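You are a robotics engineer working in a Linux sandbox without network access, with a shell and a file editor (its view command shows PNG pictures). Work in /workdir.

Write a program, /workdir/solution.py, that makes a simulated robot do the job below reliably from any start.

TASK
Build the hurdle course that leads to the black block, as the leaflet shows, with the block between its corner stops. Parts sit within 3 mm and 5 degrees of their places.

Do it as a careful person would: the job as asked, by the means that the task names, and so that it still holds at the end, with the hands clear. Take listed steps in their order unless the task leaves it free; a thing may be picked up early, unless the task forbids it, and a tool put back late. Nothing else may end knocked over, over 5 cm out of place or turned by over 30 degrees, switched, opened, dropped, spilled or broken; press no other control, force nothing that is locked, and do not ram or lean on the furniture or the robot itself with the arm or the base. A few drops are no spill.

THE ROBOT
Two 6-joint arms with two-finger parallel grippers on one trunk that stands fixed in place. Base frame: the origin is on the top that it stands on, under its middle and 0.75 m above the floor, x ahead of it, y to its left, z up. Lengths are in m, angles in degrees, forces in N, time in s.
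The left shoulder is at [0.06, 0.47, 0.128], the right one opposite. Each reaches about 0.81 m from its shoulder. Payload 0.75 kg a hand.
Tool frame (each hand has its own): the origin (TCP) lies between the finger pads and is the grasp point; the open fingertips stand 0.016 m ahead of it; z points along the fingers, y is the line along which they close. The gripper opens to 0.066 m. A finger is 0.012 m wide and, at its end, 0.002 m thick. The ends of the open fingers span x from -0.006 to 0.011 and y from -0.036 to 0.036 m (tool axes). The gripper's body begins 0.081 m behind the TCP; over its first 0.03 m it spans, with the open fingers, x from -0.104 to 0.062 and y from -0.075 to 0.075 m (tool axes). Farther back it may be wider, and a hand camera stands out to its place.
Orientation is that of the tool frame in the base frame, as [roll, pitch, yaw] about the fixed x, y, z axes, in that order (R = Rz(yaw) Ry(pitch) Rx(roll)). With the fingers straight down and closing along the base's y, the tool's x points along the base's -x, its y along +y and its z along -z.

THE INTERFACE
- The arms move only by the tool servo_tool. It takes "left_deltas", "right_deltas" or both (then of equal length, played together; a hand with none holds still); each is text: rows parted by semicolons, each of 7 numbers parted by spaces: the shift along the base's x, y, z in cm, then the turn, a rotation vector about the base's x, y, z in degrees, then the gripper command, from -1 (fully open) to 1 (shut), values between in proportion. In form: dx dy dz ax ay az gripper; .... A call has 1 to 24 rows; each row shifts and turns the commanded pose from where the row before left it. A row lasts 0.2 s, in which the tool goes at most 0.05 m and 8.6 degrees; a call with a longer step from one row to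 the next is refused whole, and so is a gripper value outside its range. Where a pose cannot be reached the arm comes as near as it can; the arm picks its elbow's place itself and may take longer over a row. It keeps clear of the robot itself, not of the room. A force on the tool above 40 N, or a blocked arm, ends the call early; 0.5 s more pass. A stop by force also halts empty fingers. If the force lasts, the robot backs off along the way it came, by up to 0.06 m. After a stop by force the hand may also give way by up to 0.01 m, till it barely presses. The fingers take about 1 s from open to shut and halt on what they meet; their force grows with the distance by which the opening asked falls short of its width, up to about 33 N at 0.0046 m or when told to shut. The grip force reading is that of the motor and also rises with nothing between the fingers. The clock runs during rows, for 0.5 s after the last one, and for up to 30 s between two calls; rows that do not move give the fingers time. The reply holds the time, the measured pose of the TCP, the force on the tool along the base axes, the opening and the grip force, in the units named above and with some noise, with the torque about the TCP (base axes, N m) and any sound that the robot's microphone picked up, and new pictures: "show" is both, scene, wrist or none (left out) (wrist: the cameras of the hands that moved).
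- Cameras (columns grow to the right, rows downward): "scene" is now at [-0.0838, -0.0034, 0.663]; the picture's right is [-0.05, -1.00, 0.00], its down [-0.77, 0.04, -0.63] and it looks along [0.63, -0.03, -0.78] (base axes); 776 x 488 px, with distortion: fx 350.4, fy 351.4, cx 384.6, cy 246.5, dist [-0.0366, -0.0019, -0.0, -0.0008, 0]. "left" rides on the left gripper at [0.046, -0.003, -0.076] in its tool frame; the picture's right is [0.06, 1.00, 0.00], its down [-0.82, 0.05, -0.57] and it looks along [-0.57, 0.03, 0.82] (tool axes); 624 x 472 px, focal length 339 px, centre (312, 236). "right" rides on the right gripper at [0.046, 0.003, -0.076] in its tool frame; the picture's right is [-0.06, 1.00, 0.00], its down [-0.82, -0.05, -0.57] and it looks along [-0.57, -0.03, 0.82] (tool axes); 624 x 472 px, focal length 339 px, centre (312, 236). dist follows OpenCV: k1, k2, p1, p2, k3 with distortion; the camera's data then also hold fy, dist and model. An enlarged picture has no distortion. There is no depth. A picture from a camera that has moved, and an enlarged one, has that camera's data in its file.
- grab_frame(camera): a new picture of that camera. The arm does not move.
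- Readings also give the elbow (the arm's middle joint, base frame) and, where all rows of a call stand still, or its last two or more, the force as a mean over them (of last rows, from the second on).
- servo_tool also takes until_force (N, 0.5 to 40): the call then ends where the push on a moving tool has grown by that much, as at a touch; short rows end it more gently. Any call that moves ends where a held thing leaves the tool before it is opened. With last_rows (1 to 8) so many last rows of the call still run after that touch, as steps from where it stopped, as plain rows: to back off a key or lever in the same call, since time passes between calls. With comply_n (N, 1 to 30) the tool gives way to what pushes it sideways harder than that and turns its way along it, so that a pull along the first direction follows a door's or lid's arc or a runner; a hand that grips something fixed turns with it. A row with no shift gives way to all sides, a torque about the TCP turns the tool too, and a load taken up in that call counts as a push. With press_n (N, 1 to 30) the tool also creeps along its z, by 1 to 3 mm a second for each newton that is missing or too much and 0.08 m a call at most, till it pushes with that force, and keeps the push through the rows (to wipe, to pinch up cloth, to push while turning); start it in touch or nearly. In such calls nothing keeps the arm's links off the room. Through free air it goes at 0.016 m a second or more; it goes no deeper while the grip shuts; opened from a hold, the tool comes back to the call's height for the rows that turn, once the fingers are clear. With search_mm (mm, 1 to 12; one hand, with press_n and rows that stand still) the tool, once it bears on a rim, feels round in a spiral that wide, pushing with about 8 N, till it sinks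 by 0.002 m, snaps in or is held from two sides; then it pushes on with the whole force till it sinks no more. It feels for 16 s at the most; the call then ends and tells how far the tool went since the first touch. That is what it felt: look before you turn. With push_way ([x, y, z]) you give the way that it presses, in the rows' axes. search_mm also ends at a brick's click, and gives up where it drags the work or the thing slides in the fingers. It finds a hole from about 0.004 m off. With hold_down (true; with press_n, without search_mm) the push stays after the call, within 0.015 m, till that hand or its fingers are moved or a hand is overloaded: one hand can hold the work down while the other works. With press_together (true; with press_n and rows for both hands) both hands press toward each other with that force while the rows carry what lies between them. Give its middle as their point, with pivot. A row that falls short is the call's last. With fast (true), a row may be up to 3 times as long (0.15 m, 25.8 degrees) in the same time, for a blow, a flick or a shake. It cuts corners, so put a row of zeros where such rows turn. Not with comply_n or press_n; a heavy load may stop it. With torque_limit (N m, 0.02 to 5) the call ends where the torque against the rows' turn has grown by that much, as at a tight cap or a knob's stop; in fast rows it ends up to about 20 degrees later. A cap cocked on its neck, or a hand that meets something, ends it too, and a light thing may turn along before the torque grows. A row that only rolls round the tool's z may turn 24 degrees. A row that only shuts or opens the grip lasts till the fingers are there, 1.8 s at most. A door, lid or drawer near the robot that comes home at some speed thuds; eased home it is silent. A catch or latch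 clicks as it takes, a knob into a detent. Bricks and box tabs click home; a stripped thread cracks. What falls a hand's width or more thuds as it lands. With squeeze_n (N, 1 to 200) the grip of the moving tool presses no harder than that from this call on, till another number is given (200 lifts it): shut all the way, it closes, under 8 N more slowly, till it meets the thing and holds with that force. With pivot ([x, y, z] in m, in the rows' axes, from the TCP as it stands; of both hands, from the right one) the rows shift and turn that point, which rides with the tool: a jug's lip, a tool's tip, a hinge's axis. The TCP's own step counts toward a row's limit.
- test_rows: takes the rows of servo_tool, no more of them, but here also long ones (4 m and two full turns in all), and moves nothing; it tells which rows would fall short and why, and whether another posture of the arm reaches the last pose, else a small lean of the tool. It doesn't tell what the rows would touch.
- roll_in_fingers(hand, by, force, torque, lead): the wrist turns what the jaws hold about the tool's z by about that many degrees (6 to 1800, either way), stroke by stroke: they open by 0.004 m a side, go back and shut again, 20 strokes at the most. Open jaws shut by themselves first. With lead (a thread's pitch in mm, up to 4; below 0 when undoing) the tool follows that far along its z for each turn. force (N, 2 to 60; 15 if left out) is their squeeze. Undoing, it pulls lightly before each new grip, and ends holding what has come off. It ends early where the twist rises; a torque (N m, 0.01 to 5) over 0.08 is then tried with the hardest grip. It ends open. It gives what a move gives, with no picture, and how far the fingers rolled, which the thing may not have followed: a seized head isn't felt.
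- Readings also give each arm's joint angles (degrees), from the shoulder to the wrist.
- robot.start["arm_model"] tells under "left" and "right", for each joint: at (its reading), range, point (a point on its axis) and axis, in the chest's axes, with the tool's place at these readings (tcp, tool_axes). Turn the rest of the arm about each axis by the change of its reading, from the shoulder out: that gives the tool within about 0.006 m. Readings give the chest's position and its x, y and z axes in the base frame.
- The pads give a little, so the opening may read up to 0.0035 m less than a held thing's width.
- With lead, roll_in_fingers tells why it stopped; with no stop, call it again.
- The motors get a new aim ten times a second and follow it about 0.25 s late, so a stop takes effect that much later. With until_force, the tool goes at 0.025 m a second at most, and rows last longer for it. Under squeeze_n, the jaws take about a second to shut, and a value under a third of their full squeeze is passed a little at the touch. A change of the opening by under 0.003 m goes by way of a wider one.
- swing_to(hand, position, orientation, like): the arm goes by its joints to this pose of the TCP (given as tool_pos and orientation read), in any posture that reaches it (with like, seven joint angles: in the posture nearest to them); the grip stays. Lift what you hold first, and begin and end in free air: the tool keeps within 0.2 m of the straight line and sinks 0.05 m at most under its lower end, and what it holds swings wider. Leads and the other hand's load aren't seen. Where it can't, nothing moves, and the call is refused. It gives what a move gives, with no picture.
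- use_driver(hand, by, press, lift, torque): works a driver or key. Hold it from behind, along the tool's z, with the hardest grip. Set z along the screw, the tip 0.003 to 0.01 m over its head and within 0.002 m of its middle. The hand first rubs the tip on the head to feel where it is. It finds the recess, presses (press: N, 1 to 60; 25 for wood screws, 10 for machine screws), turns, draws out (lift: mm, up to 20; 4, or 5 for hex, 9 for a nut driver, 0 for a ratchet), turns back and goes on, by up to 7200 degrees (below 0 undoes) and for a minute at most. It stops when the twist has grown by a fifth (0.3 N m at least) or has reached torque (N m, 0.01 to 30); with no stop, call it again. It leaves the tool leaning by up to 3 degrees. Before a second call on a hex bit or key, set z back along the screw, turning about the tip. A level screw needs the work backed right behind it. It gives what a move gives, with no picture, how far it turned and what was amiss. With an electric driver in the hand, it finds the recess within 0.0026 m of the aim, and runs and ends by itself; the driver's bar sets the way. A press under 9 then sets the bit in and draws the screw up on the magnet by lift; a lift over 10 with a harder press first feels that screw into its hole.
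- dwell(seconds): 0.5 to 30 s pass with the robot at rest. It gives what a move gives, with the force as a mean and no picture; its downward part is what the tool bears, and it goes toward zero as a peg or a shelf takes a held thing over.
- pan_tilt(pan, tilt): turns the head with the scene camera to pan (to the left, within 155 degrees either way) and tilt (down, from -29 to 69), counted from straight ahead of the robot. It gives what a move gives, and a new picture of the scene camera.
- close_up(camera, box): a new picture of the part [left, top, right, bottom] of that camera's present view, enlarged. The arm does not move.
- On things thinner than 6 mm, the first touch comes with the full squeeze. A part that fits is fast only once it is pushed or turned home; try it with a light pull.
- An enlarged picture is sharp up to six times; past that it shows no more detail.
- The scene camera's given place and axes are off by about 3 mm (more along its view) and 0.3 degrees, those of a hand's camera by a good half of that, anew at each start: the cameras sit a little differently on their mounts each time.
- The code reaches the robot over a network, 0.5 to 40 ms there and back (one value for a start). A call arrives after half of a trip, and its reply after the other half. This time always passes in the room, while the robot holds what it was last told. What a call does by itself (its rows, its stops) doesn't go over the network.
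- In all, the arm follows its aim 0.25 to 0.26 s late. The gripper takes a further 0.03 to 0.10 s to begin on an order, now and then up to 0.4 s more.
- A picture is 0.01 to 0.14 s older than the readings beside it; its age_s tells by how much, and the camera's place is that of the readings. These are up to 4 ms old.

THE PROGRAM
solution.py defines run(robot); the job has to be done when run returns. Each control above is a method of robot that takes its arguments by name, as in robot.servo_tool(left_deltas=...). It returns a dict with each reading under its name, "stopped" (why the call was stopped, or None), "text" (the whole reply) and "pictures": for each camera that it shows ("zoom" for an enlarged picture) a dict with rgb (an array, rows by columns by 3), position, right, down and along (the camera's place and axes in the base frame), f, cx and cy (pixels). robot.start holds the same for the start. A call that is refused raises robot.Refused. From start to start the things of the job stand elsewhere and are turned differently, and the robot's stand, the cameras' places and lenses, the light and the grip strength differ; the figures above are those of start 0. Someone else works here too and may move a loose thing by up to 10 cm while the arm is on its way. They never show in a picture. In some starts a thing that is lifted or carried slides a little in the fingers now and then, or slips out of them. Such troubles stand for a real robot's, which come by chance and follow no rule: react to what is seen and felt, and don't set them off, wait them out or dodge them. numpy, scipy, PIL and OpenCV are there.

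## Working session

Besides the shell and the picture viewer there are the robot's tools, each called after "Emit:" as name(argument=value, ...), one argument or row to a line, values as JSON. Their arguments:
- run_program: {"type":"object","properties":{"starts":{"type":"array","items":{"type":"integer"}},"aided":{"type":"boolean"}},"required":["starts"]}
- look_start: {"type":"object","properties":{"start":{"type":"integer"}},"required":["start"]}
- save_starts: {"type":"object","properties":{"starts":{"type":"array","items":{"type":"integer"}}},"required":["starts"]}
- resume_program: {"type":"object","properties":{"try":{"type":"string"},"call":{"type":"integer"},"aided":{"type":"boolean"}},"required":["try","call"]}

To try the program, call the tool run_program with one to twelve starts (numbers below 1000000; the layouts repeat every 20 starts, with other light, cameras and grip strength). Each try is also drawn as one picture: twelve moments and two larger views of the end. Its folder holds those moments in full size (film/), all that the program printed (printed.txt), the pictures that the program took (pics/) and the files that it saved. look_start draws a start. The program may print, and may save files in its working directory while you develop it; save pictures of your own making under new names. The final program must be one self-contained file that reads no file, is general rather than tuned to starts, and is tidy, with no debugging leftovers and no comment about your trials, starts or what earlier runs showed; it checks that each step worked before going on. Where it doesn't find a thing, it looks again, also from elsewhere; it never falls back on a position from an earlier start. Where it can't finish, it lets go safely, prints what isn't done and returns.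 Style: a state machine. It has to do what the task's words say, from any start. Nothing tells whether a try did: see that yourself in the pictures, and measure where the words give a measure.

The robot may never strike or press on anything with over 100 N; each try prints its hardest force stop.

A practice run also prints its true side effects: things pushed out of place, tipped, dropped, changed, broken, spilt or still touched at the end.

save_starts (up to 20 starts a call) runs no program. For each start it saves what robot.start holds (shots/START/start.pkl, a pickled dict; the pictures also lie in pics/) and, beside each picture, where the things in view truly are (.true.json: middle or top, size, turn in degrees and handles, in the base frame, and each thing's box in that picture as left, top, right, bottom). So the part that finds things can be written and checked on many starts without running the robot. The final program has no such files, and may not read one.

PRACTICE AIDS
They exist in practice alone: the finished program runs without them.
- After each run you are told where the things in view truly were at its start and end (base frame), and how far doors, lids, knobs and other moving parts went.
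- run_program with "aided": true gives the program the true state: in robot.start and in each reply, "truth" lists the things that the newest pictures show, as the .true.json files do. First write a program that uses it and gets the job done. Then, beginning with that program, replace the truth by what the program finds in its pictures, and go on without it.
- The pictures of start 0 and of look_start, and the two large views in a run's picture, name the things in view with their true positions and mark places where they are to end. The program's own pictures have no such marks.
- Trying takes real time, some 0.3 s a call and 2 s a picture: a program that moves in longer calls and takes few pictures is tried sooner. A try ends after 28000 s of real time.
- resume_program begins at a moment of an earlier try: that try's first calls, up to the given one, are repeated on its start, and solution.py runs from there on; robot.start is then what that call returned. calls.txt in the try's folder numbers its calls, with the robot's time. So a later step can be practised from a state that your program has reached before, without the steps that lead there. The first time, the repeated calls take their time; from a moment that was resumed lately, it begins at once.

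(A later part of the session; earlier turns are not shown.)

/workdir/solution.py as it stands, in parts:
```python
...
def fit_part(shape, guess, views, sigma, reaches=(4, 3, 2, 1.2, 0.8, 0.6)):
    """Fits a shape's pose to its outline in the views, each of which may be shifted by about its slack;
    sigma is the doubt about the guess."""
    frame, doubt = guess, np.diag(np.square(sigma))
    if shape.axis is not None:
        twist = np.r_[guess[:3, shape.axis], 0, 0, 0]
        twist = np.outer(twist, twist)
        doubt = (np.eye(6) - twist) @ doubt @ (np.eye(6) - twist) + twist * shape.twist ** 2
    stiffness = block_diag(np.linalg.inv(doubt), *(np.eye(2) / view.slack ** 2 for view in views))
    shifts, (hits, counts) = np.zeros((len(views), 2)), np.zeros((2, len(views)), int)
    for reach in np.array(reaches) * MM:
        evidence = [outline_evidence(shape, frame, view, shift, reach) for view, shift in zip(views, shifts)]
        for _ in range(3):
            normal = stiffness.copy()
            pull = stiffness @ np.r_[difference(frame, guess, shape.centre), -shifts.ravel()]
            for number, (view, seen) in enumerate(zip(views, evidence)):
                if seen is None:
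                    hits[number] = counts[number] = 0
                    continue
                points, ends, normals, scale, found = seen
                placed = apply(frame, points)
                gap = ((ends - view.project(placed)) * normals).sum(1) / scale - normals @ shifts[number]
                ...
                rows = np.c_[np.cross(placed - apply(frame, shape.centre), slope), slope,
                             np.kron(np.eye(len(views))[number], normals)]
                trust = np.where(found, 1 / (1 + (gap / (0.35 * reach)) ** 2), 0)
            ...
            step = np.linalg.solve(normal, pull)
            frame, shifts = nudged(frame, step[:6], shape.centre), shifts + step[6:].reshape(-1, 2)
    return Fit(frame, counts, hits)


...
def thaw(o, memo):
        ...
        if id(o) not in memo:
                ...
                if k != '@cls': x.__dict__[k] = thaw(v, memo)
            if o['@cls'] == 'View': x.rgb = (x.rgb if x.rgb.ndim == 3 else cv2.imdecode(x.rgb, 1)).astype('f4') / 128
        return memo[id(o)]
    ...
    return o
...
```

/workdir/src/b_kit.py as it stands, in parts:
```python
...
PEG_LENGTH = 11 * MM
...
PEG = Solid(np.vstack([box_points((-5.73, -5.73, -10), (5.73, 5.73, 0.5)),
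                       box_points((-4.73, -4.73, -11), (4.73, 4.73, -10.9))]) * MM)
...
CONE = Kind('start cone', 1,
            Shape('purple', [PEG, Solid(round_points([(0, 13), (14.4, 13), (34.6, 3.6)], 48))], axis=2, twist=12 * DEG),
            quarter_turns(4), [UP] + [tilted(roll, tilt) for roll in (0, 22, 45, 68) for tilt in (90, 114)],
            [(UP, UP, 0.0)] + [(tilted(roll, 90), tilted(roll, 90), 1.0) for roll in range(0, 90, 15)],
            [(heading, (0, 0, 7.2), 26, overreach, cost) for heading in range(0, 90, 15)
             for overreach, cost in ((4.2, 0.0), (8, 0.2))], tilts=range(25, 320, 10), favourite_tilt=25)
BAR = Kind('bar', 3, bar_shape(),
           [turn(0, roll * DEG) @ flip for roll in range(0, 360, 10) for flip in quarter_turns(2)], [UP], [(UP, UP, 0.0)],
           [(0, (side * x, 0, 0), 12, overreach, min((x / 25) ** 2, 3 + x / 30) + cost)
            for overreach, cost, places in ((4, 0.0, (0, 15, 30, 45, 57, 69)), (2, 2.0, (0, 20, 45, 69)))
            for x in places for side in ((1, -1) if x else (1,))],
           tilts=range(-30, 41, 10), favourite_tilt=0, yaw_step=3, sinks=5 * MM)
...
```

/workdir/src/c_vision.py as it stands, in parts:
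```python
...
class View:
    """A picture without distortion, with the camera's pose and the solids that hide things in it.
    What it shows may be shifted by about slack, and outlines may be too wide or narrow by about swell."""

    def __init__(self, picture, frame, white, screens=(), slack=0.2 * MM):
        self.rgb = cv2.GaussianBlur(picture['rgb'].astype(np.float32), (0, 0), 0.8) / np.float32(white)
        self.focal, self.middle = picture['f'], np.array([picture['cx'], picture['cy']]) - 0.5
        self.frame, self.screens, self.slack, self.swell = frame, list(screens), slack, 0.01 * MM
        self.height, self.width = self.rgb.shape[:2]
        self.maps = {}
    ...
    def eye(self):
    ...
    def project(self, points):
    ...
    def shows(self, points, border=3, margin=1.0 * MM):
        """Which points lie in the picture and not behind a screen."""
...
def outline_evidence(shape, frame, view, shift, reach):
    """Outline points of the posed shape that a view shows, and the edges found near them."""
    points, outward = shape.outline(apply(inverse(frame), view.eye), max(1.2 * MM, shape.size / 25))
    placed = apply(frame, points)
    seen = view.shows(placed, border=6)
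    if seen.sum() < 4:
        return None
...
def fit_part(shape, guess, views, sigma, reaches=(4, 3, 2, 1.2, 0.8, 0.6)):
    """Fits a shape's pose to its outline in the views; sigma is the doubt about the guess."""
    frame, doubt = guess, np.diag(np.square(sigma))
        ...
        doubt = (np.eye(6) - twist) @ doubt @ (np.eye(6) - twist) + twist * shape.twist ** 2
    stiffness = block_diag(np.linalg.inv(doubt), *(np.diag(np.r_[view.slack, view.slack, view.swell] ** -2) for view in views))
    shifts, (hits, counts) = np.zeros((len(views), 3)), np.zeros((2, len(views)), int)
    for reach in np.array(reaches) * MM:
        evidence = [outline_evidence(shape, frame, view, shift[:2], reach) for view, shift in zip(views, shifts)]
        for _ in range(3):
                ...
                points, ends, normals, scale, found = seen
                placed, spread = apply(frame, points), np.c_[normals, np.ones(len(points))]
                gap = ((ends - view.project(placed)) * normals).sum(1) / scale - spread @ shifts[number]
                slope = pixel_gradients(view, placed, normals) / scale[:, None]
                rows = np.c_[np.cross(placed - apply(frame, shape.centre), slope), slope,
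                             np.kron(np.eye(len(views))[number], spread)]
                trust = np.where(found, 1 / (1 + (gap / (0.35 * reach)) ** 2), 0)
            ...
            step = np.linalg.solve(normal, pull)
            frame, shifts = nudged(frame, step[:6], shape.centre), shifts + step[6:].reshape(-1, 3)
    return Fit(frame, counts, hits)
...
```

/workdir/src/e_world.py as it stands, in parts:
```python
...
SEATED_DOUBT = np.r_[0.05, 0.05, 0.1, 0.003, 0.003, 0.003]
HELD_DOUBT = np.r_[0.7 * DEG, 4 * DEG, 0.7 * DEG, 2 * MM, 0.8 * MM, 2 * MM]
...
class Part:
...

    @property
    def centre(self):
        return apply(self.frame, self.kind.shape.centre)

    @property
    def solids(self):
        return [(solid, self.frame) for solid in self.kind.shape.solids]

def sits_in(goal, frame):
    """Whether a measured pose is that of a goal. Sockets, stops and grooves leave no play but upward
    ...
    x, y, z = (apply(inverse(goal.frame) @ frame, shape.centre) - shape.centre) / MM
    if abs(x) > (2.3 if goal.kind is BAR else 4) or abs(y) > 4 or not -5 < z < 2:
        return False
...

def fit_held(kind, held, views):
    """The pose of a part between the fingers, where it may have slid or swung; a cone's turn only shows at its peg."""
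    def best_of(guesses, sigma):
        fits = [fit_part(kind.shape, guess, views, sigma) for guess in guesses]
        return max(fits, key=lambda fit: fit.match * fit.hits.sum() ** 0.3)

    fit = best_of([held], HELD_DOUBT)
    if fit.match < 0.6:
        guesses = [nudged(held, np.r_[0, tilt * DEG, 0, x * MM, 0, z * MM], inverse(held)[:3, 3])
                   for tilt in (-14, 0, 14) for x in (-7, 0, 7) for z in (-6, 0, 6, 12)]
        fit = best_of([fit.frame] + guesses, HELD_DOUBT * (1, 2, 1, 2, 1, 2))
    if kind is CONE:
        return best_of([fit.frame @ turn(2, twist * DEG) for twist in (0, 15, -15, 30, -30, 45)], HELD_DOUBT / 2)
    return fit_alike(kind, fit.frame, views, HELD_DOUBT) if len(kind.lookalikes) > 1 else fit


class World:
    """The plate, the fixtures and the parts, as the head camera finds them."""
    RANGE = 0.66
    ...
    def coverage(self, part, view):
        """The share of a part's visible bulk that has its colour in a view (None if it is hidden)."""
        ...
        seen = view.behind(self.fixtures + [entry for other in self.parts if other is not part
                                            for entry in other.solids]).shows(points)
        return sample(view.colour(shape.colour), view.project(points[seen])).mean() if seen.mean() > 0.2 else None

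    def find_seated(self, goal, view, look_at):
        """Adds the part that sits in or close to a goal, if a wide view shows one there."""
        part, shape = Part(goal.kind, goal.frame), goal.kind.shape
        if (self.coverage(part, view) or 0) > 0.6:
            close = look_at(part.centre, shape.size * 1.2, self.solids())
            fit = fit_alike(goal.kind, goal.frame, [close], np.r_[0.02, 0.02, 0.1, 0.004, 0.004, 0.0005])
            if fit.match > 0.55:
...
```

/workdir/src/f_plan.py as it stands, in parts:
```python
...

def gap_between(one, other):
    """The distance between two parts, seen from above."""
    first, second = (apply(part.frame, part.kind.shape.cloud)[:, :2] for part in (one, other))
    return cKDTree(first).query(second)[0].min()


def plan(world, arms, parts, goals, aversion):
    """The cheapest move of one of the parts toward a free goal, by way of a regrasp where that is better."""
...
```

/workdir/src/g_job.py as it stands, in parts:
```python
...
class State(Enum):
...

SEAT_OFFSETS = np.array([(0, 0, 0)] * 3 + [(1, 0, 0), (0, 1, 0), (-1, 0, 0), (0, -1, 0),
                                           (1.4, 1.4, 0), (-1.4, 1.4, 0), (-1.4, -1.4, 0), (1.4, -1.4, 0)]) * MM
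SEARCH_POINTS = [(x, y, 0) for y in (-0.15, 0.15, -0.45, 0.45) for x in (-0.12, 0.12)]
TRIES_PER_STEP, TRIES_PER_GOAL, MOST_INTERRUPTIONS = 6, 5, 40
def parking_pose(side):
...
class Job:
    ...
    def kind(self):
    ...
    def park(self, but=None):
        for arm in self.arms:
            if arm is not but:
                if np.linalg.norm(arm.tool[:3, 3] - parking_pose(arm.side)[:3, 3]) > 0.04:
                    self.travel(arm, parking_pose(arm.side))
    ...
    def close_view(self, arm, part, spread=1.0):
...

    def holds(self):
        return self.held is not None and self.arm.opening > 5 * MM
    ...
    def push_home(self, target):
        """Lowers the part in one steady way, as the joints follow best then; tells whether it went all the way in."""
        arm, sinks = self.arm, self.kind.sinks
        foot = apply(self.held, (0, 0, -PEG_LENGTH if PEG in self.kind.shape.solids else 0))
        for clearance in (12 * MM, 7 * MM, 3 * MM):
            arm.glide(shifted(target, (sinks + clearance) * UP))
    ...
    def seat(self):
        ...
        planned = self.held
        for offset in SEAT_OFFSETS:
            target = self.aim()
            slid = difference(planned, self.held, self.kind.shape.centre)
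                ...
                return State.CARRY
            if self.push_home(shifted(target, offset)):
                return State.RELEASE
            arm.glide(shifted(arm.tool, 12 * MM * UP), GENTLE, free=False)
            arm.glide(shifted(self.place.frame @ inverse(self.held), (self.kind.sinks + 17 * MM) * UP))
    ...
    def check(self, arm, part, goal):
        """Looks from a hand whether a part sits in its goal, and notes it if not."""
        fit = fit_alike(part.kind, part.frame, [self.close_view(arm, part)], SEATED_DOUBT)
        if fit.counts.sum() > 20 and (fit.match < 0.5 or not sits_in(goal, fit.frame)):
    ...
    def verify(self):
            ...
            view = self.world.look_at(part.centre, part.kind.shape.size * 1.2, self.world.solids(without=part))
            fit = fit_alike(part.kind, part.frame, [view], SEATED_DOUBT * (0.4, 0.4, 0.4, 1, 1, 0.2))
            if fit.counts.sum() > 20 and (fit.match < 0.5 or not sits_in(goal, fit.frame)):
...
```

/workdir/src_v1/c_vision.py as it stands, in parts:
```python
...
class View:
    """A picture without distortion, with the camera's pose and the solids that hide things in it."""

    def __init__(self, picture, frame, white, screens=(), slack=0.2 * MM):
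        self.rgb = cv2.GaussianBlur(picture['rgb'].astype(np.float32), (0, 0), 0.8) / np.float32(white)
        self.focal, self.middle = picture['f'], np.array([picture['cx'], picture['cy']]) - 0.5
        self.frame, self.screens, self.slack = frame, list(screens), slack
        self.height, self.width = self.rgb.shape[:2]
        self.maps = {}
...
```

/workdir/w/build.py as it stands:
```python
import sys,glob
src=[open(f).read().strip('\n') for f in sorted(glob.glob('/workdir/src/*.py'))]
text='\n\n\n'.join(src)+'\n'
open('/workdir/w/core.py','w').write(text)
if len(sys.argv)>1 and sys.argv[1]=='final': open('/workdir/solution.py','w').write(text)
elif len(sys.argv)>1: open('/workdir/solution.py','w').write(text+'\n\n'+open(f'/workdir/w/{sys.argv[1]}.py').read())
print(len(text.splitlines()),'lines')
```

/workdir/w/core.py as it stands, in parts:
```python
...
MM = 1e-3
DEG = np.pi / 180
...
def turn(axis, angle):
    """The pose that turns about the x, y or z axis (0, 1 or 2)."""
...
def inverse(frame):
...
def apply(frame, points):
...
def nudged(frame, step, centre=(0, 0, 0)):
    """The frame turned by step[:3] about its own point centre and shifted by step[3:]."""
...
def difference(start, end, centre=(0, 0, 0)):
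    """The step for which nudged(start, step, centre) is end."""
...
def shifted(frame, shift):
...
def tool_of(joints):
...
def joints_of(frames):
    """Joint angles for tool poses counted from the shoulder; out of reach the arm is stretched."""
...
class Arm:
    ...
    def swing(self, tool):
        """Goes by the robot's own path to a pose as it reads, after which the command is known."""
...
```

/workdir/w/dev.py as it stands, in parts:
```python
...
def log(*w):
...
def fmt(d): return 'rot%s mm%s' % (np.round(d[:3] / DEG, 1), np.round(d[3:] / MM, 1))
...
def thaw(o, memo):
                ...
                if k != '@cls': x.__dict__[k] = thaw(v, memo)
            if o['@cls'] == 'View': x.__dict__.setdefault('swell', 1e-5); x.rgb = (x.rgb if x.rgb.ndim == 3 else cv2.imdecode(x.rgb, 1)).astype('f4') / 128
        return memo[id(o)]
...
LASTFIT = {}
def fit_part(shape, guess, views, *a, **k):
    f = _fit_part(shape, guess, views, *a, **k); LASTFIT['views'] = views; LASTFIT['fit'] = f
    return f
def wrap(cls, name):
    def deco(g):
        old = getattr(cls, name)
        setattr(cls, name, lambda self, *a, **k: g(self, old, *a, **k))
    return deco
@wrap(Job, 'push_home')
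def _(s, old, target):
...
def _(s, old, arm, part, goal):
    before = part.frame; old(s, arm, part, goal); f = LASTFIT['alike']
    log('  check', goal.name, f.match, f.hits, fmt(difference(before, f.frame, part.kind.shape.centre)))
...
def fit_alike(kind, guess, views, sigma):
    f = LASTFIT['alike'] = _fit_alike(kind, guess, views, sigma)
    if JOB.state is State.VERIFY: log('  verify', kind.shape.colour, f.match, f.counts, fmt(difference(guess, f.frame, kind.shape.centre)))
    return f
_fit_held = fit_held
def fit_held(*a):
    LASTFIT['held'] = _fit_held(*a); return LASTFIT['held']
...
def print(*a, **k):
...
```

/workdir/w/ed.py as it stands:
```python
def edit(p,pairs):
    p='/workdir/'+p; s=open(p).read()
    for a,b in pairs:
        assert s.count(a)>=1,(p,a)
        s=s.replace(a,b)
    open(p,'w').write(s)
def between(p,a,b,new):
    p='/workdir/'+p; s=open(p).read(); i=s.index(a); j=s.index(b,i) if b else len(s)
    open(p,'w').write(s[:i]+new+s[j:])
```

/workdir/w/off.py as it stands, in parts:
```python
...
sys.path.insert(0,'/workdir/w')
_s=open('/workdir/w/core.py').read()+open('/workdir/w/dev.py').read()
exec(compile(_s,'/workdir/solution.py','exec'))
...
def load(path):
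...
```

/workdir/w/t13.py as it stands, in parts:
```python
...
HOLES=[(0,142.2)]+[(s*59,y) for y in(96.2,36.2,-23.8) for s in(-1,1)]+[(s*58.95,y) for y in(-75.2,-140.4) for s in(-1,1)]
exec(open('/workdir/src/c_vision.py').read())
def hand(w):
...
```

```bash
cd /workdir && python - <<'E'
import sys; sys.path.insert(0,'w')
from ed import *
edit('src/c_vision.py',[(b,a) for a,b in [
('''    """A picture without distortion, with the camera's pose and the solids that hide things in it."""

    def __init__(self, picture, frame, white, screens=(), slack=0.2 * MM):''',
'''    """A picture without distortion, with the camera's pose and the solids that hide things in it.
    What it shows may be shifted by about slack, and outlines may be too wide or narrow by about swell."""

    def __init__(self, picture, frame, white, screens=(), slack=0.2 * MM):'''),
('''        self.frame, self.screens, self.slack = frame, list(screens), slack
''','''        self.frame, self.screens, self.slack, self.swell = frame, list(screens), slack, 0.01 * MM
'''),
('''    """Fits a shape's pose to its outline in the views, each of which may be shifted by about its slack;
    sigma is the doubt about the guess."""''','''    """Fits a shape's pose to its outline in the views; sigma is the doubt about the guess."""'''),
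('''*(np.eye(2) / view.slack ** 2 for view in views))
    shifts, (hits, counts) = np.zeros((len(views), 2)),''','''*(np.diag(np.r_[view.slack, view.slack, view.swell] ** -2) for view in views))
    shifts, (hits, counts) = np.zeros((len(views), 3)),'''),
('outline_evidence(shape, frame, view, shift, reach) for','outline_evidence(shape, frame, view, shift[:2], reach) for'),
('''                placed = apply(frame, points)
                gap = ((ends - view.project(placed)) * normals).sum(1) / scale - normals @ shifts[number]
''','''                placed, spread = apply(frame, points), np.c_[normals, np.ones(len(points))]
                gap = ((ends - view.project(placed)) * normals).sum(1) / scale - spread @ shifts[number]
'''),
('np.kron(np.eye(len(views))[number], normals)]','np.kron(np.eye(len(views))[number], spread)]'),
('step[6:].reshape(-1, 2)','step[6:].reshape(-1, 3)'),
]])
edit('w/dev.py',[("            if o['@cls'] == 'View': x.__dict__.setdefault('swell', 1e-5); x.rgb","            if o['@cls'] == 'View': x.rgb")])
E
python w/build.py; cd w; python - <<'E'
import pickle,numpy as np
np.set_printoptions(precision=1,suppress=True)
R=pickle.load(open('r17.pkl','rb'))
for k in ('none','old','anchor'):
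    print(k); print(np.array(R['block',k]))
E
grep -h -A12 "CHOOSE -> INSPECT block" ../runs/01[34]_*/log.txt | grep -E "held|push|CARRY ->" | cut -c1-200
```

```text
2192 lines
none
[[  0.4   0.4   1.    0.6  54.  259. ]
 [ -3.3   0.1   8.    0.3  60.  387. ]
 [  3.    1.1   1.6   0.6  66.  256. ]
 [  0.4  -1.    0.5   0.8  69.  268. ]
 [  0.    0.9   0.1   0.6  70.  319. ]
 [  1.9   1.4  -0.1   0.7  70.  345. ]
 [  2.1  -0.8  -0.9   0.8  78.  353. ]]
old
[[  1.7   1.    0.3   0.6  54.  259. ]
 [ -0.2   0.3   1.5   0.4  60.  387. ]
 [  2.5   0.7   1.    0.6  66.  256. ]
 [  1.1  -0.5   0.5   0.8  69.  268. ]
 [ -0.8   0.5  -1.    0.6  70.  319. ]
 [  2.1   0.7  -0.    0.6  70.  345. ]
 [  0.8  -0.8   0.3   0.8  78.  353. ]]
anchor
[[  1.6   1.    0.3   0.6  54.  259. ]
 [ -5.3   0.3   5.6   0.2  60.  387. ]
 [  2.5   0.7   1.    0.6  66.  256. ]
 [  1.1  -0.7   0.5   0.8  69.  268. ]
 [ -0.8   0.5  -1.    0.6  70.  319. ]
 [  2.1   0.7  -0.    0.6  70.  345. ]
 [  0.8  -0.8   0.3   0.8  78.  353. ]]
[ 255  367]   held [0.8 1. ] [66 30] rot[-0.3  0.2  0.1] mm[ 1.1  0.6 -0.5] w 50.40 truth e=[ 1.3 -0.1 -0.2] tilt 1/1 yaw -2.7/-93.0
[ 257  375] CARRY -> SEAT block lean 10
[ 259  378]   held [0.78 0.28] [65 19] rot[0.1 0.2 0.1] mm[-0.1 -0.  -0. ] w 50.40 truth e=[-1.5  1.  -0.2] tilt 1/1 yaw 179.9/90.0
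[ 264  385]   push True [-0.1 0.4 24. ] [ 0.4 -1.4 20.3] [-0. -0.3 18.3] *[ 0.3 0. -0.5]
[ 384  512]   held [0.28 0.81] [14 75] rot[-1.3  0.1  0.8] mm[ 3.1  1.1 -6.3] w 50.40 truth e=[ 0.9  0.2 -1.1] tilt 2/1 yaw 116.7/-153.0
[ 385  517] CARRY -> SEAT block lean 40
[ 387  520]   held [0.44 0.  ] [22  0] rot[0. 0. 0.] mm[0. 0. 0.] w 50.40 truth e=[ 1.2  1.2 -1.2] tilt 1/1 yaw -180.0/-90.0
[ 392  526]   push True [-0.9 -0.3 24.1] [ 0.2 0. 20.2] [ 0.2 0.1 20.4] *[ 0.4 0.3 -0.5]
[ 253  503]   held [0.8  0.71] [63 58] rot[-1.2 -0.3  0. ] mm[-0.5 -0.6 -0.6] w 50.60 truth e=[ 0.7 -1.2  0.2] tilt 1/1 yaw 106.3/-164.0
[ 254  508] CARRY -> SEAT block lean 11
[ 256  512]   held [0.78 0.39] [62 27] rot[-0.5 -0.2 -0.1] mm[-0.1  0.2  0. ] w 50.60 truth e=[-2.6  0.7 -0.6] tilt 0/0 yaw -0.1/90.0
[ 264  525]   push True [-2. -2.5 25.3] [ 1.4 -0.7 22.5] [-0.9 -1.6 17.5] [-1.7 -0.5 18.4] [ 0.4 -1.1 18.8] [ 0.8 -0.6 18.8] *[-0.2 0.9 -0.5]
[ 263  500]   held [0.69 0.72] [61 65] rot[-0.3 -0.3 -0.4] mm[0.7 1.  0.1] w 50.70 truth e=[ 2.   1.3 -0.1] tilt 2/1 yaw 73.5/163.0
[ 266  513] CARRY -> SEAT block lean 31
[ 268  514]   held [0.78 0.81] [69 13] rot[1.1 0.1 0.7] mm[ 0.  -0.5 -0.1] w 50.70 truth e=[1.2 0.5 0.1] tilt 1/2 yaw -0.4/89.0
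[ 274  522]   push True [ 1.5 -0.8 26.8] [-0.1 -0.1 23.3] [ 0.4 1.6 18.8] [ 0.3 0.1 18.6] *[ 1.  0.1 -0.2]
[ 316  641]   held [0.74 0.86] [62 86] rot[ 1.1 -0.  -0.1] mm[-1.   0.   0.2] w 50.40 truth e=[ 0.5  0.2 -1.5] tilt 1/1 yaw 116.8/27.0
[ 317  644] CARRY -> SEAT spot [ 115. -125.    0.] lean 10
[ 319  647]   held [0.54 1.  ] [45 16] rot[-0.5  0.   0.1] mm[ 0.2 -0.5 -1.3] w 50.40 truth e=[ 0.4 -0.6  1.1] tilt 1/1 yaw 90.1/0.0
[ 342  687]   held [0.82 1.  ] [65 27] rot[-0.2 -0.1 -0.3] mm[ 0.3 -0.8  0.1] w 50.40 truth e=[ 0.1 -1.2 -0.7] tilt 0/0 yaw 89.1/-1.0
[ 343  691] CARRY -> SEAT block lean 1
[ 345  693]   held [0.78 0.45] [62 27] rot[-0.2  0.   0. ] mm[-0.1  0.1 -0. ] w 50.40 truth e=[-2.1  0.7  0.1] tilt 0/0 yaw -0.3/-90.0
[ 350  699]   push True [-0. -0.9 26.4] [ 0.9 -0.2 22. ] [ 0.5 0.4 18.7] *[-1. -0.6 -0.4]
[ 350  616]   held [0.83 0.77] [45 36] rot[ 0.1 -0.2 -0.2] mm[-1.4  0.2  1.2] w 50.40 truth e=[ 0.3 -0.  -0.9] tilt 1/1 yaw 171.1/-99.0
[ 351  619] CARRY -> SEAT block lean 29
[ 353  621]   held [0.81 0.  ] [44  0] rot[0.3 0.1 0. ] mm[-0.  -0.1  0. ] w 50.40 truth e=[-0.5 -0.8 -0.6] tilt 1/1 yaw 179.8/-90.0
[ 358  628]   push True [ 0.4 0.5 25.5] [-0.4 0.2 19.4] [-0.4 0.6 18.2] *[ 0.6 0.5 -0.2]
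```

```bash
cd /workdir && python - <<'E'
import cv2,numpy as np,glob
F=['013_start60/dbg/0384','013_start60/dbg/0387','014_start66/dbg/0256','014_start70/dbg/0319','014_start70/dbg/0345','013_start54/dbg/0259']
ims=[cv2.resize(cv2.imread('runs/'+f+'_held.jpg'),(900,310)) for f in F]
cv2.imwrite('w/a.png',np.vstack([np.hstack(ims[i:i+2]) for i in range(0,6,2)]))
E
```

```text
(no output)
```

View /workdir/w/a.png

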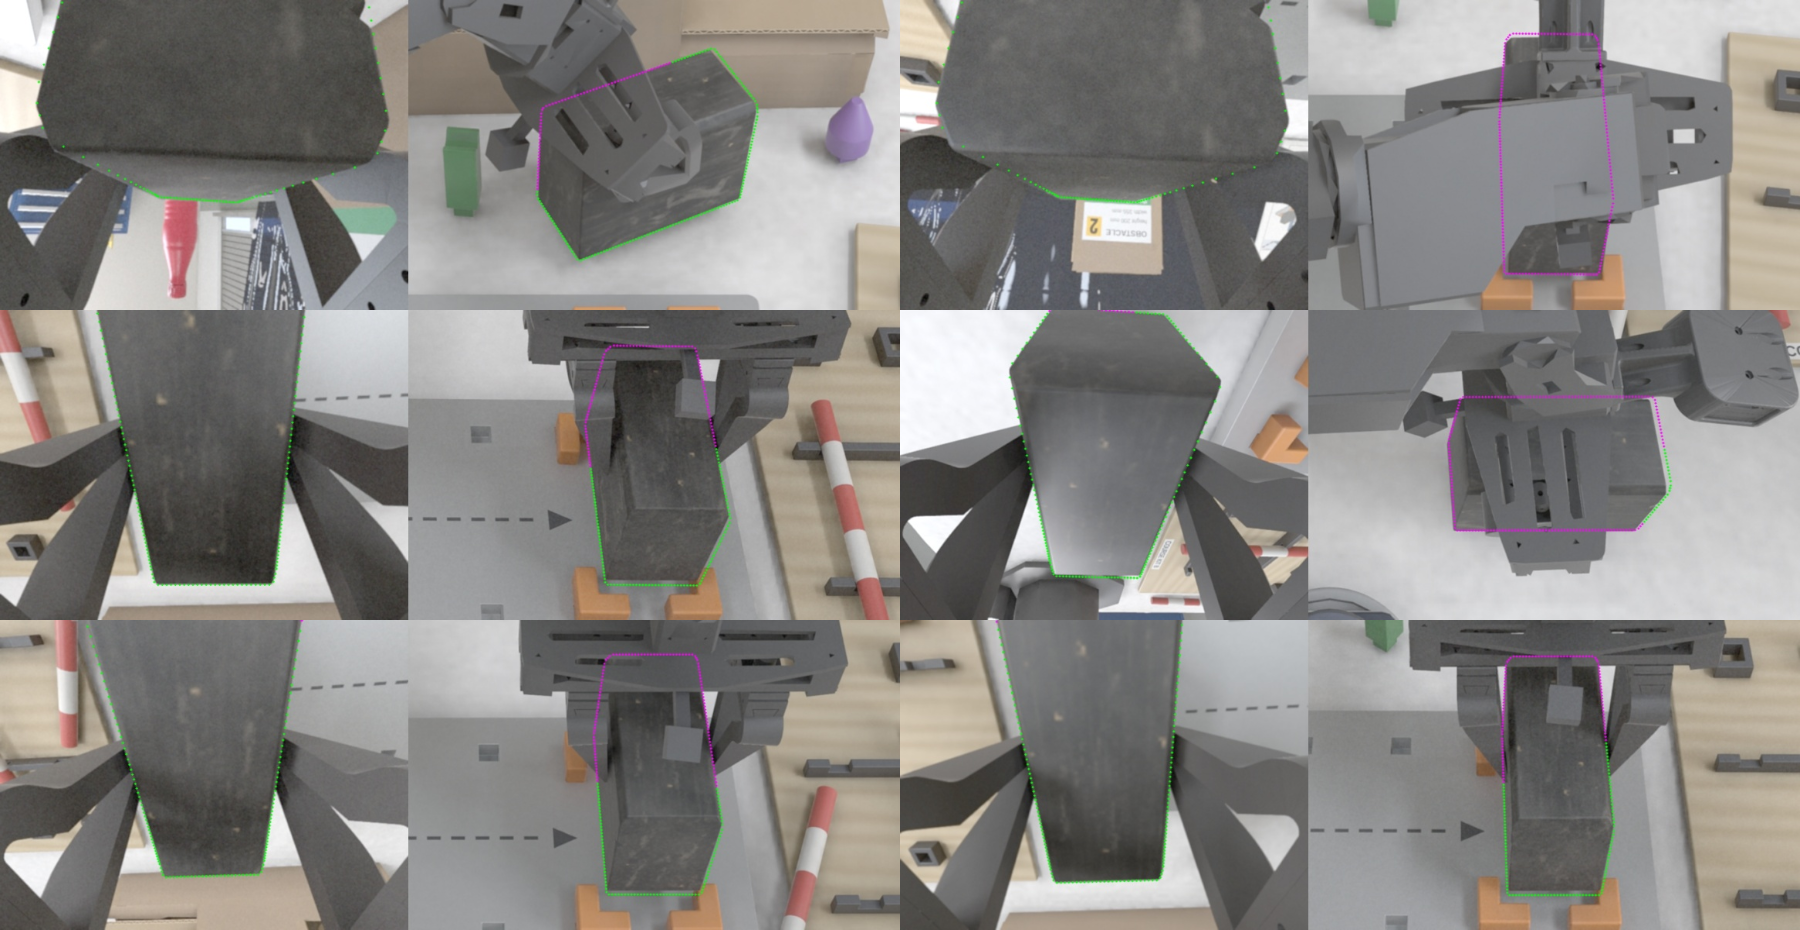

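```bash
cd /workdir && python - <<'E'
import sys; sys.path.insert(0,'w')
from ed import *
edit('src/b_kit.py',[('tilts=range(25, 320, 10)','tilts=range(25, 290, 10)')])
between('src/e_world.py','def fit_held(','class World:','''def fit_held(kind, held, views):
    """The pose of a part between the fingers, where it may have slid or swung; a cone's turn only shows at its peg."""
    def best_of(fits, lead):
        return max(fits, key=lambda fit: fit.match * fit.hits.sum() ** 0.3 * (lead if fit is fits[0] else 1))

    shape = kind.shape
    fit = fit_part(shape, held, views, HELD_DOUBT)
    if fit.match < 0.6:
        guesses = [nudged(held, np.r_[0, tilt * DEG, 0, x * MM, 0, z * MM], inverse(held)[:3, 3])
                   for tilt in (-14, 0, 14) for x in (-7, 0, 7) for z in (-6, 0, 6, 12)]
        fit = best_of([fit] + [fit_part(shape, guess, views, HELD_DOUBT * (1, 2, 1, 2, 1, 2)) for guess in guesses], 1.2)
    if kind is CONE:
        return best_of([fit_part(shape, fit.frame @ turn(2, twist * DEG), views, HELD_DOUBT / 2)
                        for twist in (0, 15, -15, 30, -30, 45)], 1.04)
    return fit_alike(kind, fit.frame, views, HELD_DOUBT) if len(kind.lookalikes) > 1 else fit


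''')
edit('src/e_world.py',[
('(2.3 if goal.kind is BAR else 4)','(1.9 if goal.kind is BAR else 4)'),
('''                                            for entry in other.solids]).shows(points)
''','''                                            for entry in other.solids]).shows(points, margin=2.5 * MM)
'''),
('''    def find_seated(self, goal, view, look_at):''','''    def fit_seated(self, part, view, sigma):
        """Fits a part of the course to a close view; which way a post's groove runs doesn't show under a bar."""
        if any(other.kind is BAR and gap_between(part, other) < 3 * MM for other in self.parts):
            return fit_part(part.kind.shape, part.frame, [view], sigma)
        return fit_alike(part.kind, part.frame, [view], sigma)

    def find_seated(self, goal, view, look_at):'''),
('(self.coverage(part, view) or 0) > 0.6:','(self.coverage(part, view) or 0) > 0.35:'),
('fit = fit_alike(goal.kind, goal.frame, [close], np.r_[0.02','fit = self.fit_seated(part, close, np.r_[0.02'),
('''def sits_in(goal, frame):''','''def gap_between(one, other):
    """The distance between two parts, seen from above."""
    first, second = (apply(part.frame, part.kind.shape.cloud)[:, :2] for part in (one, other))
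    return cKDTree(first).query(second)[0].min()


def sits_in(goal, frame):'''),
])
between('src/f_plan.py','def gap_between(','def plan(','')
edit('src/g_job.py',[
('''        for arm in self.arms:
            arm.swing(parking_pose(arm.side))
        if not any''','''        """Draws the arms in, turns them aside and looks the table over."""
        for arm in self.arms:
            parked = joints_of(inverse(arm.shoulder) @ parking_pose(arm.side))
            arm.swing(arm.shoulder @ tool_of(np.r_[arm.reading[0], parked[1:]]))
            arm.swing(parking_pose(arm.side))
        if not any'''),
('fit = fit_alike(part.kind, part.frame, [self.close_view(arm, part)], SEATED_DOUBT)','fit = self.world.fit_seated(part, self.close_view(arm, part), SEATED_DOUBT)'),
('fit = fit_alike(part.kind, part.frame, [view], SEATED_DOUBT * (','fit = self.world.fit_seated(part, view, SEATED_DOUBT * ('),
('''SEAT_OFFSETS = np.array([(0, 0, 0)] * 3 + [(1, 0, 0), (0, 1, 0), (-1, 0, 0), (0, -1, 0),
                                           (1.4, 1.4, 0), (-1.4, 1.4, 0), (-1.4, -1.4, 0), (1.4, -1.4, 0)]) * MM
''','''SEAT_TRIALS = [(0, 0, 0), (0, 0, 0), (0, 0, 1), (0, 0, -1), (1.1, 0, 0), (0, 1.1, 0), (-1.1, 0, 0), (0, -1.1, 0),
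               (0, 0, 2), (0, 0, -2), (1.4, 1.4, 0), (-1.4, 1.4, 0), (-1.4, -1.4, 0), (1.4, -1.4, 0)]  # x, y, turn
'''),
('''    def holds(self):''','''    @property
    def foot(self):
        """The middle of the held part's lower end, in the tool frame."""
        return apply(self.held, (0, 0, -PEG_LENGTH if PEG in self.kind.shape.solids else 0))

    def holds(self):'''),
('''        arm, sinks = self.arm, self.kind.sinks
        foot = apply(self.held, (0, 0, -PEG_LENGTH if PEG in self.kind.shape.solids else 0))
''','''        arm, sinks, foot = self.arm, self.kind.sinks, self.foot
'''),
('''        for offset in SEAT_OFFSETS:
''','''        for x, y, turns in SEAT_TRIALS:
'''),
('''            if self.push_home(shifted(target, offset)):
                return State.RELEASE
''','''            twist = turns * (self.kind.shape.twist or DEG)
            went_in = self.push_home(nudged(target, np.r_[0, 0, twist, x * MM, y * MM, 0], self.foot))
            lengthwise = difference(target, arm.tool, self.foot)[3:] @ self.place.frame[:3, 0]
            if went_in and (self.kind is not BAR or abs(lengthwise) < 1.2 * MM):
                return State.RELEASE
'''),
])
edit('w/dev.py',[
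("before = part.frame; old(s, arm, part, goal); f = LASTFIT['alike']","before = part.frame; old(s, arm, part, goal); f = LASTFIT['seated']"),
("""    if JOB.state is State.VERIFY: log('  verify', kind.shape.colour, f.match, f.counts, fmt(difference(guess, f.frame, kind.shape.centre)))
    return f
""","""    return f
@wrap(World, 'fit_seated')
def _(s, old, part, view, sigma):
    f = LASTFIT['seated'] = old(s, part, view, sigma)
    if JOB.state is not State.RELEASE: log('  verify', part.kind.shape.colour, f.match, f.counts, fmt(difference(part.frame, f.frame, part.kind.shape.centre)))
    return f
"""),
])
E
python w/build.py dev; cat w/cfg.json; cat w/tp2.py
```

```text
2209 lines
{"moves":0}
from off import *
import fake, off
def get(n):
    f=sorted(glob.glob(f'/workdir/runs/*_start{n}/st/*CHOOSE.pkl'),key=lambda f:(-int(f.split('/')[3][:3]),f))
    if f and int(f[0].split('/')[3][:3])>12: return load(f[0])
    f=glob.glob(f'/workdir/runs/012_start{n}/st/*CALIBRATE.pkl')
    if f: J=load(f[0])
    else: R=fake.Fake(n); J=off.JOB=Job(R); J.world.turn_head(0,52); J.world.survey()
    for p in J.world.parts: p.examined=True
    return J
def desc(T,arm): return 'lean %.0f side %.0f q %s'%(angle_between(T[:3,2],-UP)/DEG,np.arcsin(T[2,1])/DEG,(arm.solve(T)/DEG).round().astype(int)[[2,4]])
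def cmp(n,W):
    T=fake.truth(n); off=np.r_[W.plate[:2,3]-(np.round((W.plate[:2,3]-[.03,0])/.05)*.05+[.03,0]),0]
    for p in W.parts:
        x=min(T,key=lambda x:np.linalg.norm(p.centre-off-x['centre'])); e=(p.centre-off-x['centre'])/MM; tilt=angle_between(p.frame[:3,2],UP)/DEG
        if np.linalg.norm(e)>3.5 or (p.kind is not BAR and abs(tilt-x['tilt'])>6): print('   ERR %s %s e=%s tilt %.0f/%d'%(p.kind.name,p.centre.round(3),e.round(1),tilt,x['tilt']))
def dry(J):
    W=J.world; zero=lambda a,t:0
    for it in range(40):
        goals=W.open_goals()
        if not goals: break
        kind=goals[0].kind; t=time.time()
        m=plan(W,J.arms,W.loose_parts([kind]),goals,zero)
        if m is None:
            print('  NO PLAN',kind.name,[p.centre.round(3) for p in W.loose_parts([kind])]); m=plan_clearing(W,J.arms,goals,zero)
            if m is None: print('  STUCK'); W.goals=[g for g in W.goals if g not in goals]; continue
        kind=m.part.kind; rel=Relief(W.solids(m.part)); g=kind.grasps; one=Grasps(*(a[m.grasp:m.grasp+1] for a in(g.frames,g.widths,g.backs,g.costs)))
        c=place_costs(m.arm,kind,one,m.places,rel)[:,0]; pl=m.places[c.argmin()]; fr=pl.frame@np.array(kind.symmetries); cc,oo=rate(m.arm,one,fr,rel); T=fr[cc.argmin()]@one.frames[0]
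        if m.cost>4 or not pl.goal: print('  %-12s %s cost %.1f %.0fs w%.0f pick %s -> %s %s'%(kind.name,m.arm.side[0],m.cost,time.time()-t,one.widths[0]/MM,desc(m.tool,m.arm),'GOAL' if pl.goal else 'spot%s up%s'%(pl.frame[:3,3].round(2),pl.frame[2,:3].round(1)),desc(T,m.arm)))
        m.part.frame=pl.frame if pl.goal else pl.settled
if __name__=='__main__':
  off.log=lambda *a:None
  for n in map(int,sys.argv[1:]):
    J=get(n); W=J.world; print('==',n%20,len(W.parts),'floors',len(W.floors),'fix',len(W.fixtures)); cmp(n,W); dry(J)
```

Emit:
run_program(
  starts=[61,62,63,65],
  aided=true,
)

```text
start 61: the program ran to its end; ended at 1241 s after 806 calls; force stops 0; side effects: none; picture: runs/015_start61/film.png
truly, at the start (base frame, m): corner stop middle [0.431, -0.142, 0.007], turned -21.0 degrees; corner stop middle [0.416, -0.294, 0.023], turned -88.0 degrees; corner stop middle [0.418, -0.358, 0.023], turned -88.0 degrees; corner stop middle [0.421, -0.421, 0.023], turned -88.0 degrees; block middle [0.445, -0.007, 0.038], turned -93.0 degrees; hurdle post middle [0.412, 0.412, 0.067], turned -101.0 degrees; hurdle post middle [0.343, 0.426, 0.067], turned -101.0 degrees; striped bar middle [0.192, -0.225, 0.014], turned -170.0 degrees; hurdle post middle [0.395, 0.329, 0.053], turned -101.0 degrees; hurdle post middle [0.327, 0.342, 0.053], turned -101.0 degrees; striped bar middle [0.279, -0.338, 0.014], turned -5.0 degrees; hurdle post middle [0.192, 0.266, 0.038], turned 171.0 degrees; hurdle post middle [0.445, -0.097, 0.03], turned -26.0 degrees; striped bar middle [0.447, -0.517, 0.006], turned -60.0 degrees; start cone middle [0.261, -0.471, 0.023], turned -28.0 degrees; course plate middle [0.28, 0.0, 0.009], turned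 -90.0 degrees
truly, at the end (base frame, m): corner stop middle [0.229, -0.083, 0.021], turned -89.0 degrees; corner stop middle [0.331, -0.084, 0.021], turned -180.0 degrees; corner stop middle [0.229, -0.133, 0.021], turned 1.0 degrees; block middle [0.282, -0.108, 0.056], turned 90.0 degrees; hurdle post middle [0.221, -0.024, 0.065], turned -90.0 degrees; hurdle post middle [0.339, -0.024, 0.065], turned -90.0 degrees; striped bar middle [0.28, 0.096, 0.068], turned 90.0 degrees; hurdle post middle [0.339, 0.036, 0.051], turned -90.0 degrees; hurdle post middle [0.221, 0.036, 0.051], turned -90.0 degrees; striped bar middle [0.281, 0.036, 0.096], turned -90.0 degrees; hurdle post middle [0.221, 0.096, 0.037], turned 90.0 degrees; hurdle post middle [0.339, 0.096, 0.037], turned -90.0 degrees; striped bar middle [0.28, -0.024, 0.124], turned 90.0 degrees; start cone middle [0.28, 0.142, 0.03], turned 90.0 degrees
truly, parts that move: cardboard flap turns from 0 (shut) to 150 (open) degrees: -0 at the start, -0 to -0 on the way, -0 at the end
The corner stop 2 does not sit right.
The fingers did not get hold of the block.
Carry was interrupted: stopped in row 10 (right hand): the held thing left the tool; the commanded pose is now the measured one
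The far blue post does not sit right.
Seat was interrupted: the arm did not get there

start 62: the program ran to its end; ended at 1061 s after 683 calls; force stops 1, the hardest at 40 N; side effects: none; picture: runs/015_start62/film.png
truly, at the start (base frame, m): corner stop middle [0.468, -0.193, 0.023], turned -90.0 degrees; corner stop middle [0.468, -0.256, 0.023], turned -90.0 degrees; corner stop middle [0.468, -0.32, 0.023], turned -90.0 degrees; corner stop middle [0.474, -0.485, 0.007], turned 126.0 degrees; block middle [0.494, 0.046, 0.038], turned -89.0 degrees; hurdle post middle [0.46, 0.465, 0.067], turned -90.0 degrees; hurdle post middle [0.39, 0.465, 0.067], turned -90.0 degrees; striped bar middle [0.273, -0.369, 0.014], turned 99.0 degrees; hurdle post middle [0.46, 0.38, 0.053], turned -90.0 degrees; hurdle post middle [0.39, 0.38, 0.053], turned -90.0 degrees; striped bar middle [0.266, -0.132, 0.006], turned -91.0 degrees; hurdle post middle [0.426, 0.529, 0.03], turned -20.0 degrees; hurdle post middle [0.49, 0.293, 0.038], turned -69.0 degrees; striped bar middle [0.533, -0.421, 0.006], turned 174.0 degrees; start cone middle [0.57, -0.305, 0.023], turned -145.0 degrees; course plate middle [0.33, 0.05, 0.009], turned -90.0 degrees
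truly, at the end (base frame, m): corner stop middle [0.279, -0.033, 0.021], turned -90.0 degrees; corner stop middle [0.381, -0.033, 0.021], turned 179.0 degrees; corner stop middle [0.279, -0.083, 0.021], turned 1.0 degrees; corner stop middle [0.381, -0.083, 0.021], turned 90.0 degrees; block middle [0.33, -0.057, 0.056], turned -90.0 degrees; hurdle post middle [0.271, 0.026, 0.065], turned -90.0 degrees; hurdle post middle [0.389, 0.026, 0.065], turned -90.0 degrees; striped bar middle [0.331, 0.146, 0.068], turned 90.0 degrees; hurdle post middle [0.389, 0.086, 0.051], turned -90.0 degrees; hurdle post middle [0.271, 0.086, 0.051], turned -90.0 degrees; striped bar middle [0.329, 0.026, 0.124], turned 90.0 degrees; hurdle post middle [0.271, 0.146, 0.037], turned -90.0 degrees; hurdle post middle [0.389, 0.146, 0.037], turned -90.0 degrees; striped bar middle [0.332, 0.086, 0.096], turned 90.0 degrees; start cone middle [0.33, 0.192, 0.03], turned 1.0 degrees
truly, parts that move: cardboard flap turns from 0 (shut) to 150 (open) degrees: -0 at the start, -0 to -0 on the way, -0 at the end; right table drawer slides from 0 (shut) to 330 (open) mm: 0 at the start, 0 to 0 on the way, 0 at the end
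The corner stop 2 does not sit right.
Seat was interrupted: stopped in row 10 (right hand): the force on the tool passed its limit at 40 N (the readings are from after the stop); the commanded pose is now the measured one

start 63: the program ran to its end; ended at 971 s after 676 calls; force stops 0; side effects: none; picture: runs/015_start63/film.png
truly, at the start (base frame, m): corner stop middle [0.414, -0.106, 0.007], turned 130.0 degrees; corner stop middle [0.418, -0.256, 0.023], turned -90.0 degrees; corner stop middle [0.418, -0.32, 0.023], turned -90.0 degrees; corner stop middle [0.423, -0.405, 0.015], turned 91.0 degrees; block middle [0.442, -0.002, 0.038], turned 131.0 degrees; hurdle post middle [0.393, 0.48, 0.067], turned -89.0 degrees; hurdle post middle [0.323, 0.479, 0.067], turned -89.0 degrees; striped bar middle [0.372, -0.15, 0.014], turned 179.0 degrees; hurdle post middle [0.394, 0.395, 0.053], turned -89.0 degrees; hurdle post middle [0.324, 0.394, 0.053], turned -89.0 degrees; striped bar middle [0.52, -0.252, 0.01], turned 67.0 degrees; hurdle post middle [0.267, 0.391, 0.038], turned -155.0 degrees; hurdle post middle [0.206, 0.389, 0.038], turned 164.0 degrees; striped bar middle [0.306, -0.351, 0.014], turned -77.0 degrees; start cone middle [0.277, -0.22, 0.031], turned 77.0 degrees; course plate middle [0.28, 0.05, 0.009], turned -90.0 degrees
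truly, at the end (base frame, m): corner stop middle [0.331, -0.083, 0.021], turned 88.0 degrees; corner stop middle [0.229, -0.033, 0.021], turned -89.0 degrees; corner stop middle [0.229, -0.083, 0.021], turned 1.0 degrees; corner stop middle [0.331, -0.034, 0.021], turned -180.0 degrees; block middle [0.282, -0.057, 0.056], turned 90.0 degrees; hurdle post middle [0.339, 0.026, 0.065], turned -90.0 degrees; hurdle post middle [0.221, 0.026, 0.065], turned -89.0 degrees; striped bar middle [0.28, 0.146, 0.068], turned 90.0 degrees; hurdle post middle [0.339, 0.086, 0.051], turned -90.0 degrees; hurdle post middle [0.221, 0.086, 0.051], turned -90.0 degrees; striped bar middle [0.281, 0.086, 0.096], turned 90.0 degrees; hurdle post middle [0.221, 0.146, 0.037], turned 90.0 degrees; hurdle post middle [0.339, 0.146, 0.037], turned 90.0 degrees; striped bar middle [0.281, 0.026, 0.124], turned -90.0 degrees; start cone middle [0.28, 0.192, 0.03], turned 91.0 degrees
truly, parts that move: cardboard flap turns from 0 (shut) to 150 (open) degrees: -0 at the start, -0 to -0 on the way, -0 at the end

start 65: the program ran to its end; ended at 943 s after 664 calls; force stops 0; side effects: none; picture: runs/015_start65/film.png
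truly, at the start (base frame, m): corner stop middle [0.398, -0.193, 0.023], turned -83.0 degrees; corner stop middle [0.406, -0.256, 0.023], turned -83.0 degrees; corner stop middle [0.414, -0.319, 0.023], turned -83.0 degrees; corner stop middle [0.421, -0.382, 0.023], turned -83.0 degrees; block middle [0.446, 0.12, 0.038], turned -131.0 degrees; hurdle post middle [0.41, 0.465, 0.067], turned -90.0 degrees; hurdle post middle [0.34, 0.465, 0.067], turned -90.0 degrees; striped bar middle [0.491, -0.261, 0.006], turned -2.0 degrees; hurdle post middle [0.41, 0.38, 0.053], turned -90.0 degrees; hurdle post middle [0.34, 0.38, 0.053], turned -90.0 degrees; striped bar middle [0.389, -0.446, 0.012], turned -169.0 degrees; hurdle post middle [0.279, 0.316, 0.038], turned 60.0 degrees; hurdle post middle [0.305, 0.594, 0.03], turned -44.0 degrees; striped bar middle [0.238, -0.357, 0.014], turned -125.0 degrees; start cone middle [0.593, -0.266, 0.023], turned 176.0 degrees; drink bottle cap middle [0.581, -0.414, 0.228], turned -65.0 degrees
truly, at the end (base frame, m): corner stop middle [0.229, -0.033, 0.021], turned -89.0 degrees; corner stop middle [0.331, -0.033, 0.021], turned -179.0 degrees; corner stop middle [0.331, -0.083, 0.021], turned 89.0 degrees; corner stop middle [0.229, -0.082, 0.021], turned 0.0 degrees; block middle [0.282, -0.057, 0.056], turned -90.0 degrees; hurdle post middle [0.221, 0.026, 0.065], turned -90.0 degrees; hurdle post middle [0.339, 0.026, 0.065], turned -90.0 degrees; striped bar middle [0.279, 0.026, 0.124], turned -90.0 degrees; hurdle post middle [0.339, 0.086, 0.051], turned -90.0 degrees; hurdle post middle [0.221, 0.086, 0.051], turned -90.0 degrees; striped bar middle [0.281, 0.146, 0.068], turned -90.0 degrees; hurdle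 post middle [0.339, 0.146, 0.037], turned 90.0 degrees; hurdle post middle [0.221, 0.146, 0.037], turned -90.0 degrees; striped bar middle [0.28, 0.086, 0.096], turned 90.0 degrees; start cone middle [0.28, 0.192, 0.03], turned 180.0 degrees
truly, parts that move: cardboard flap turns from 0 (shut) to 150 (open) degrees: -0 at the start, -0 to -0 on the way, -0 at the end
The bar is not where it was.
```

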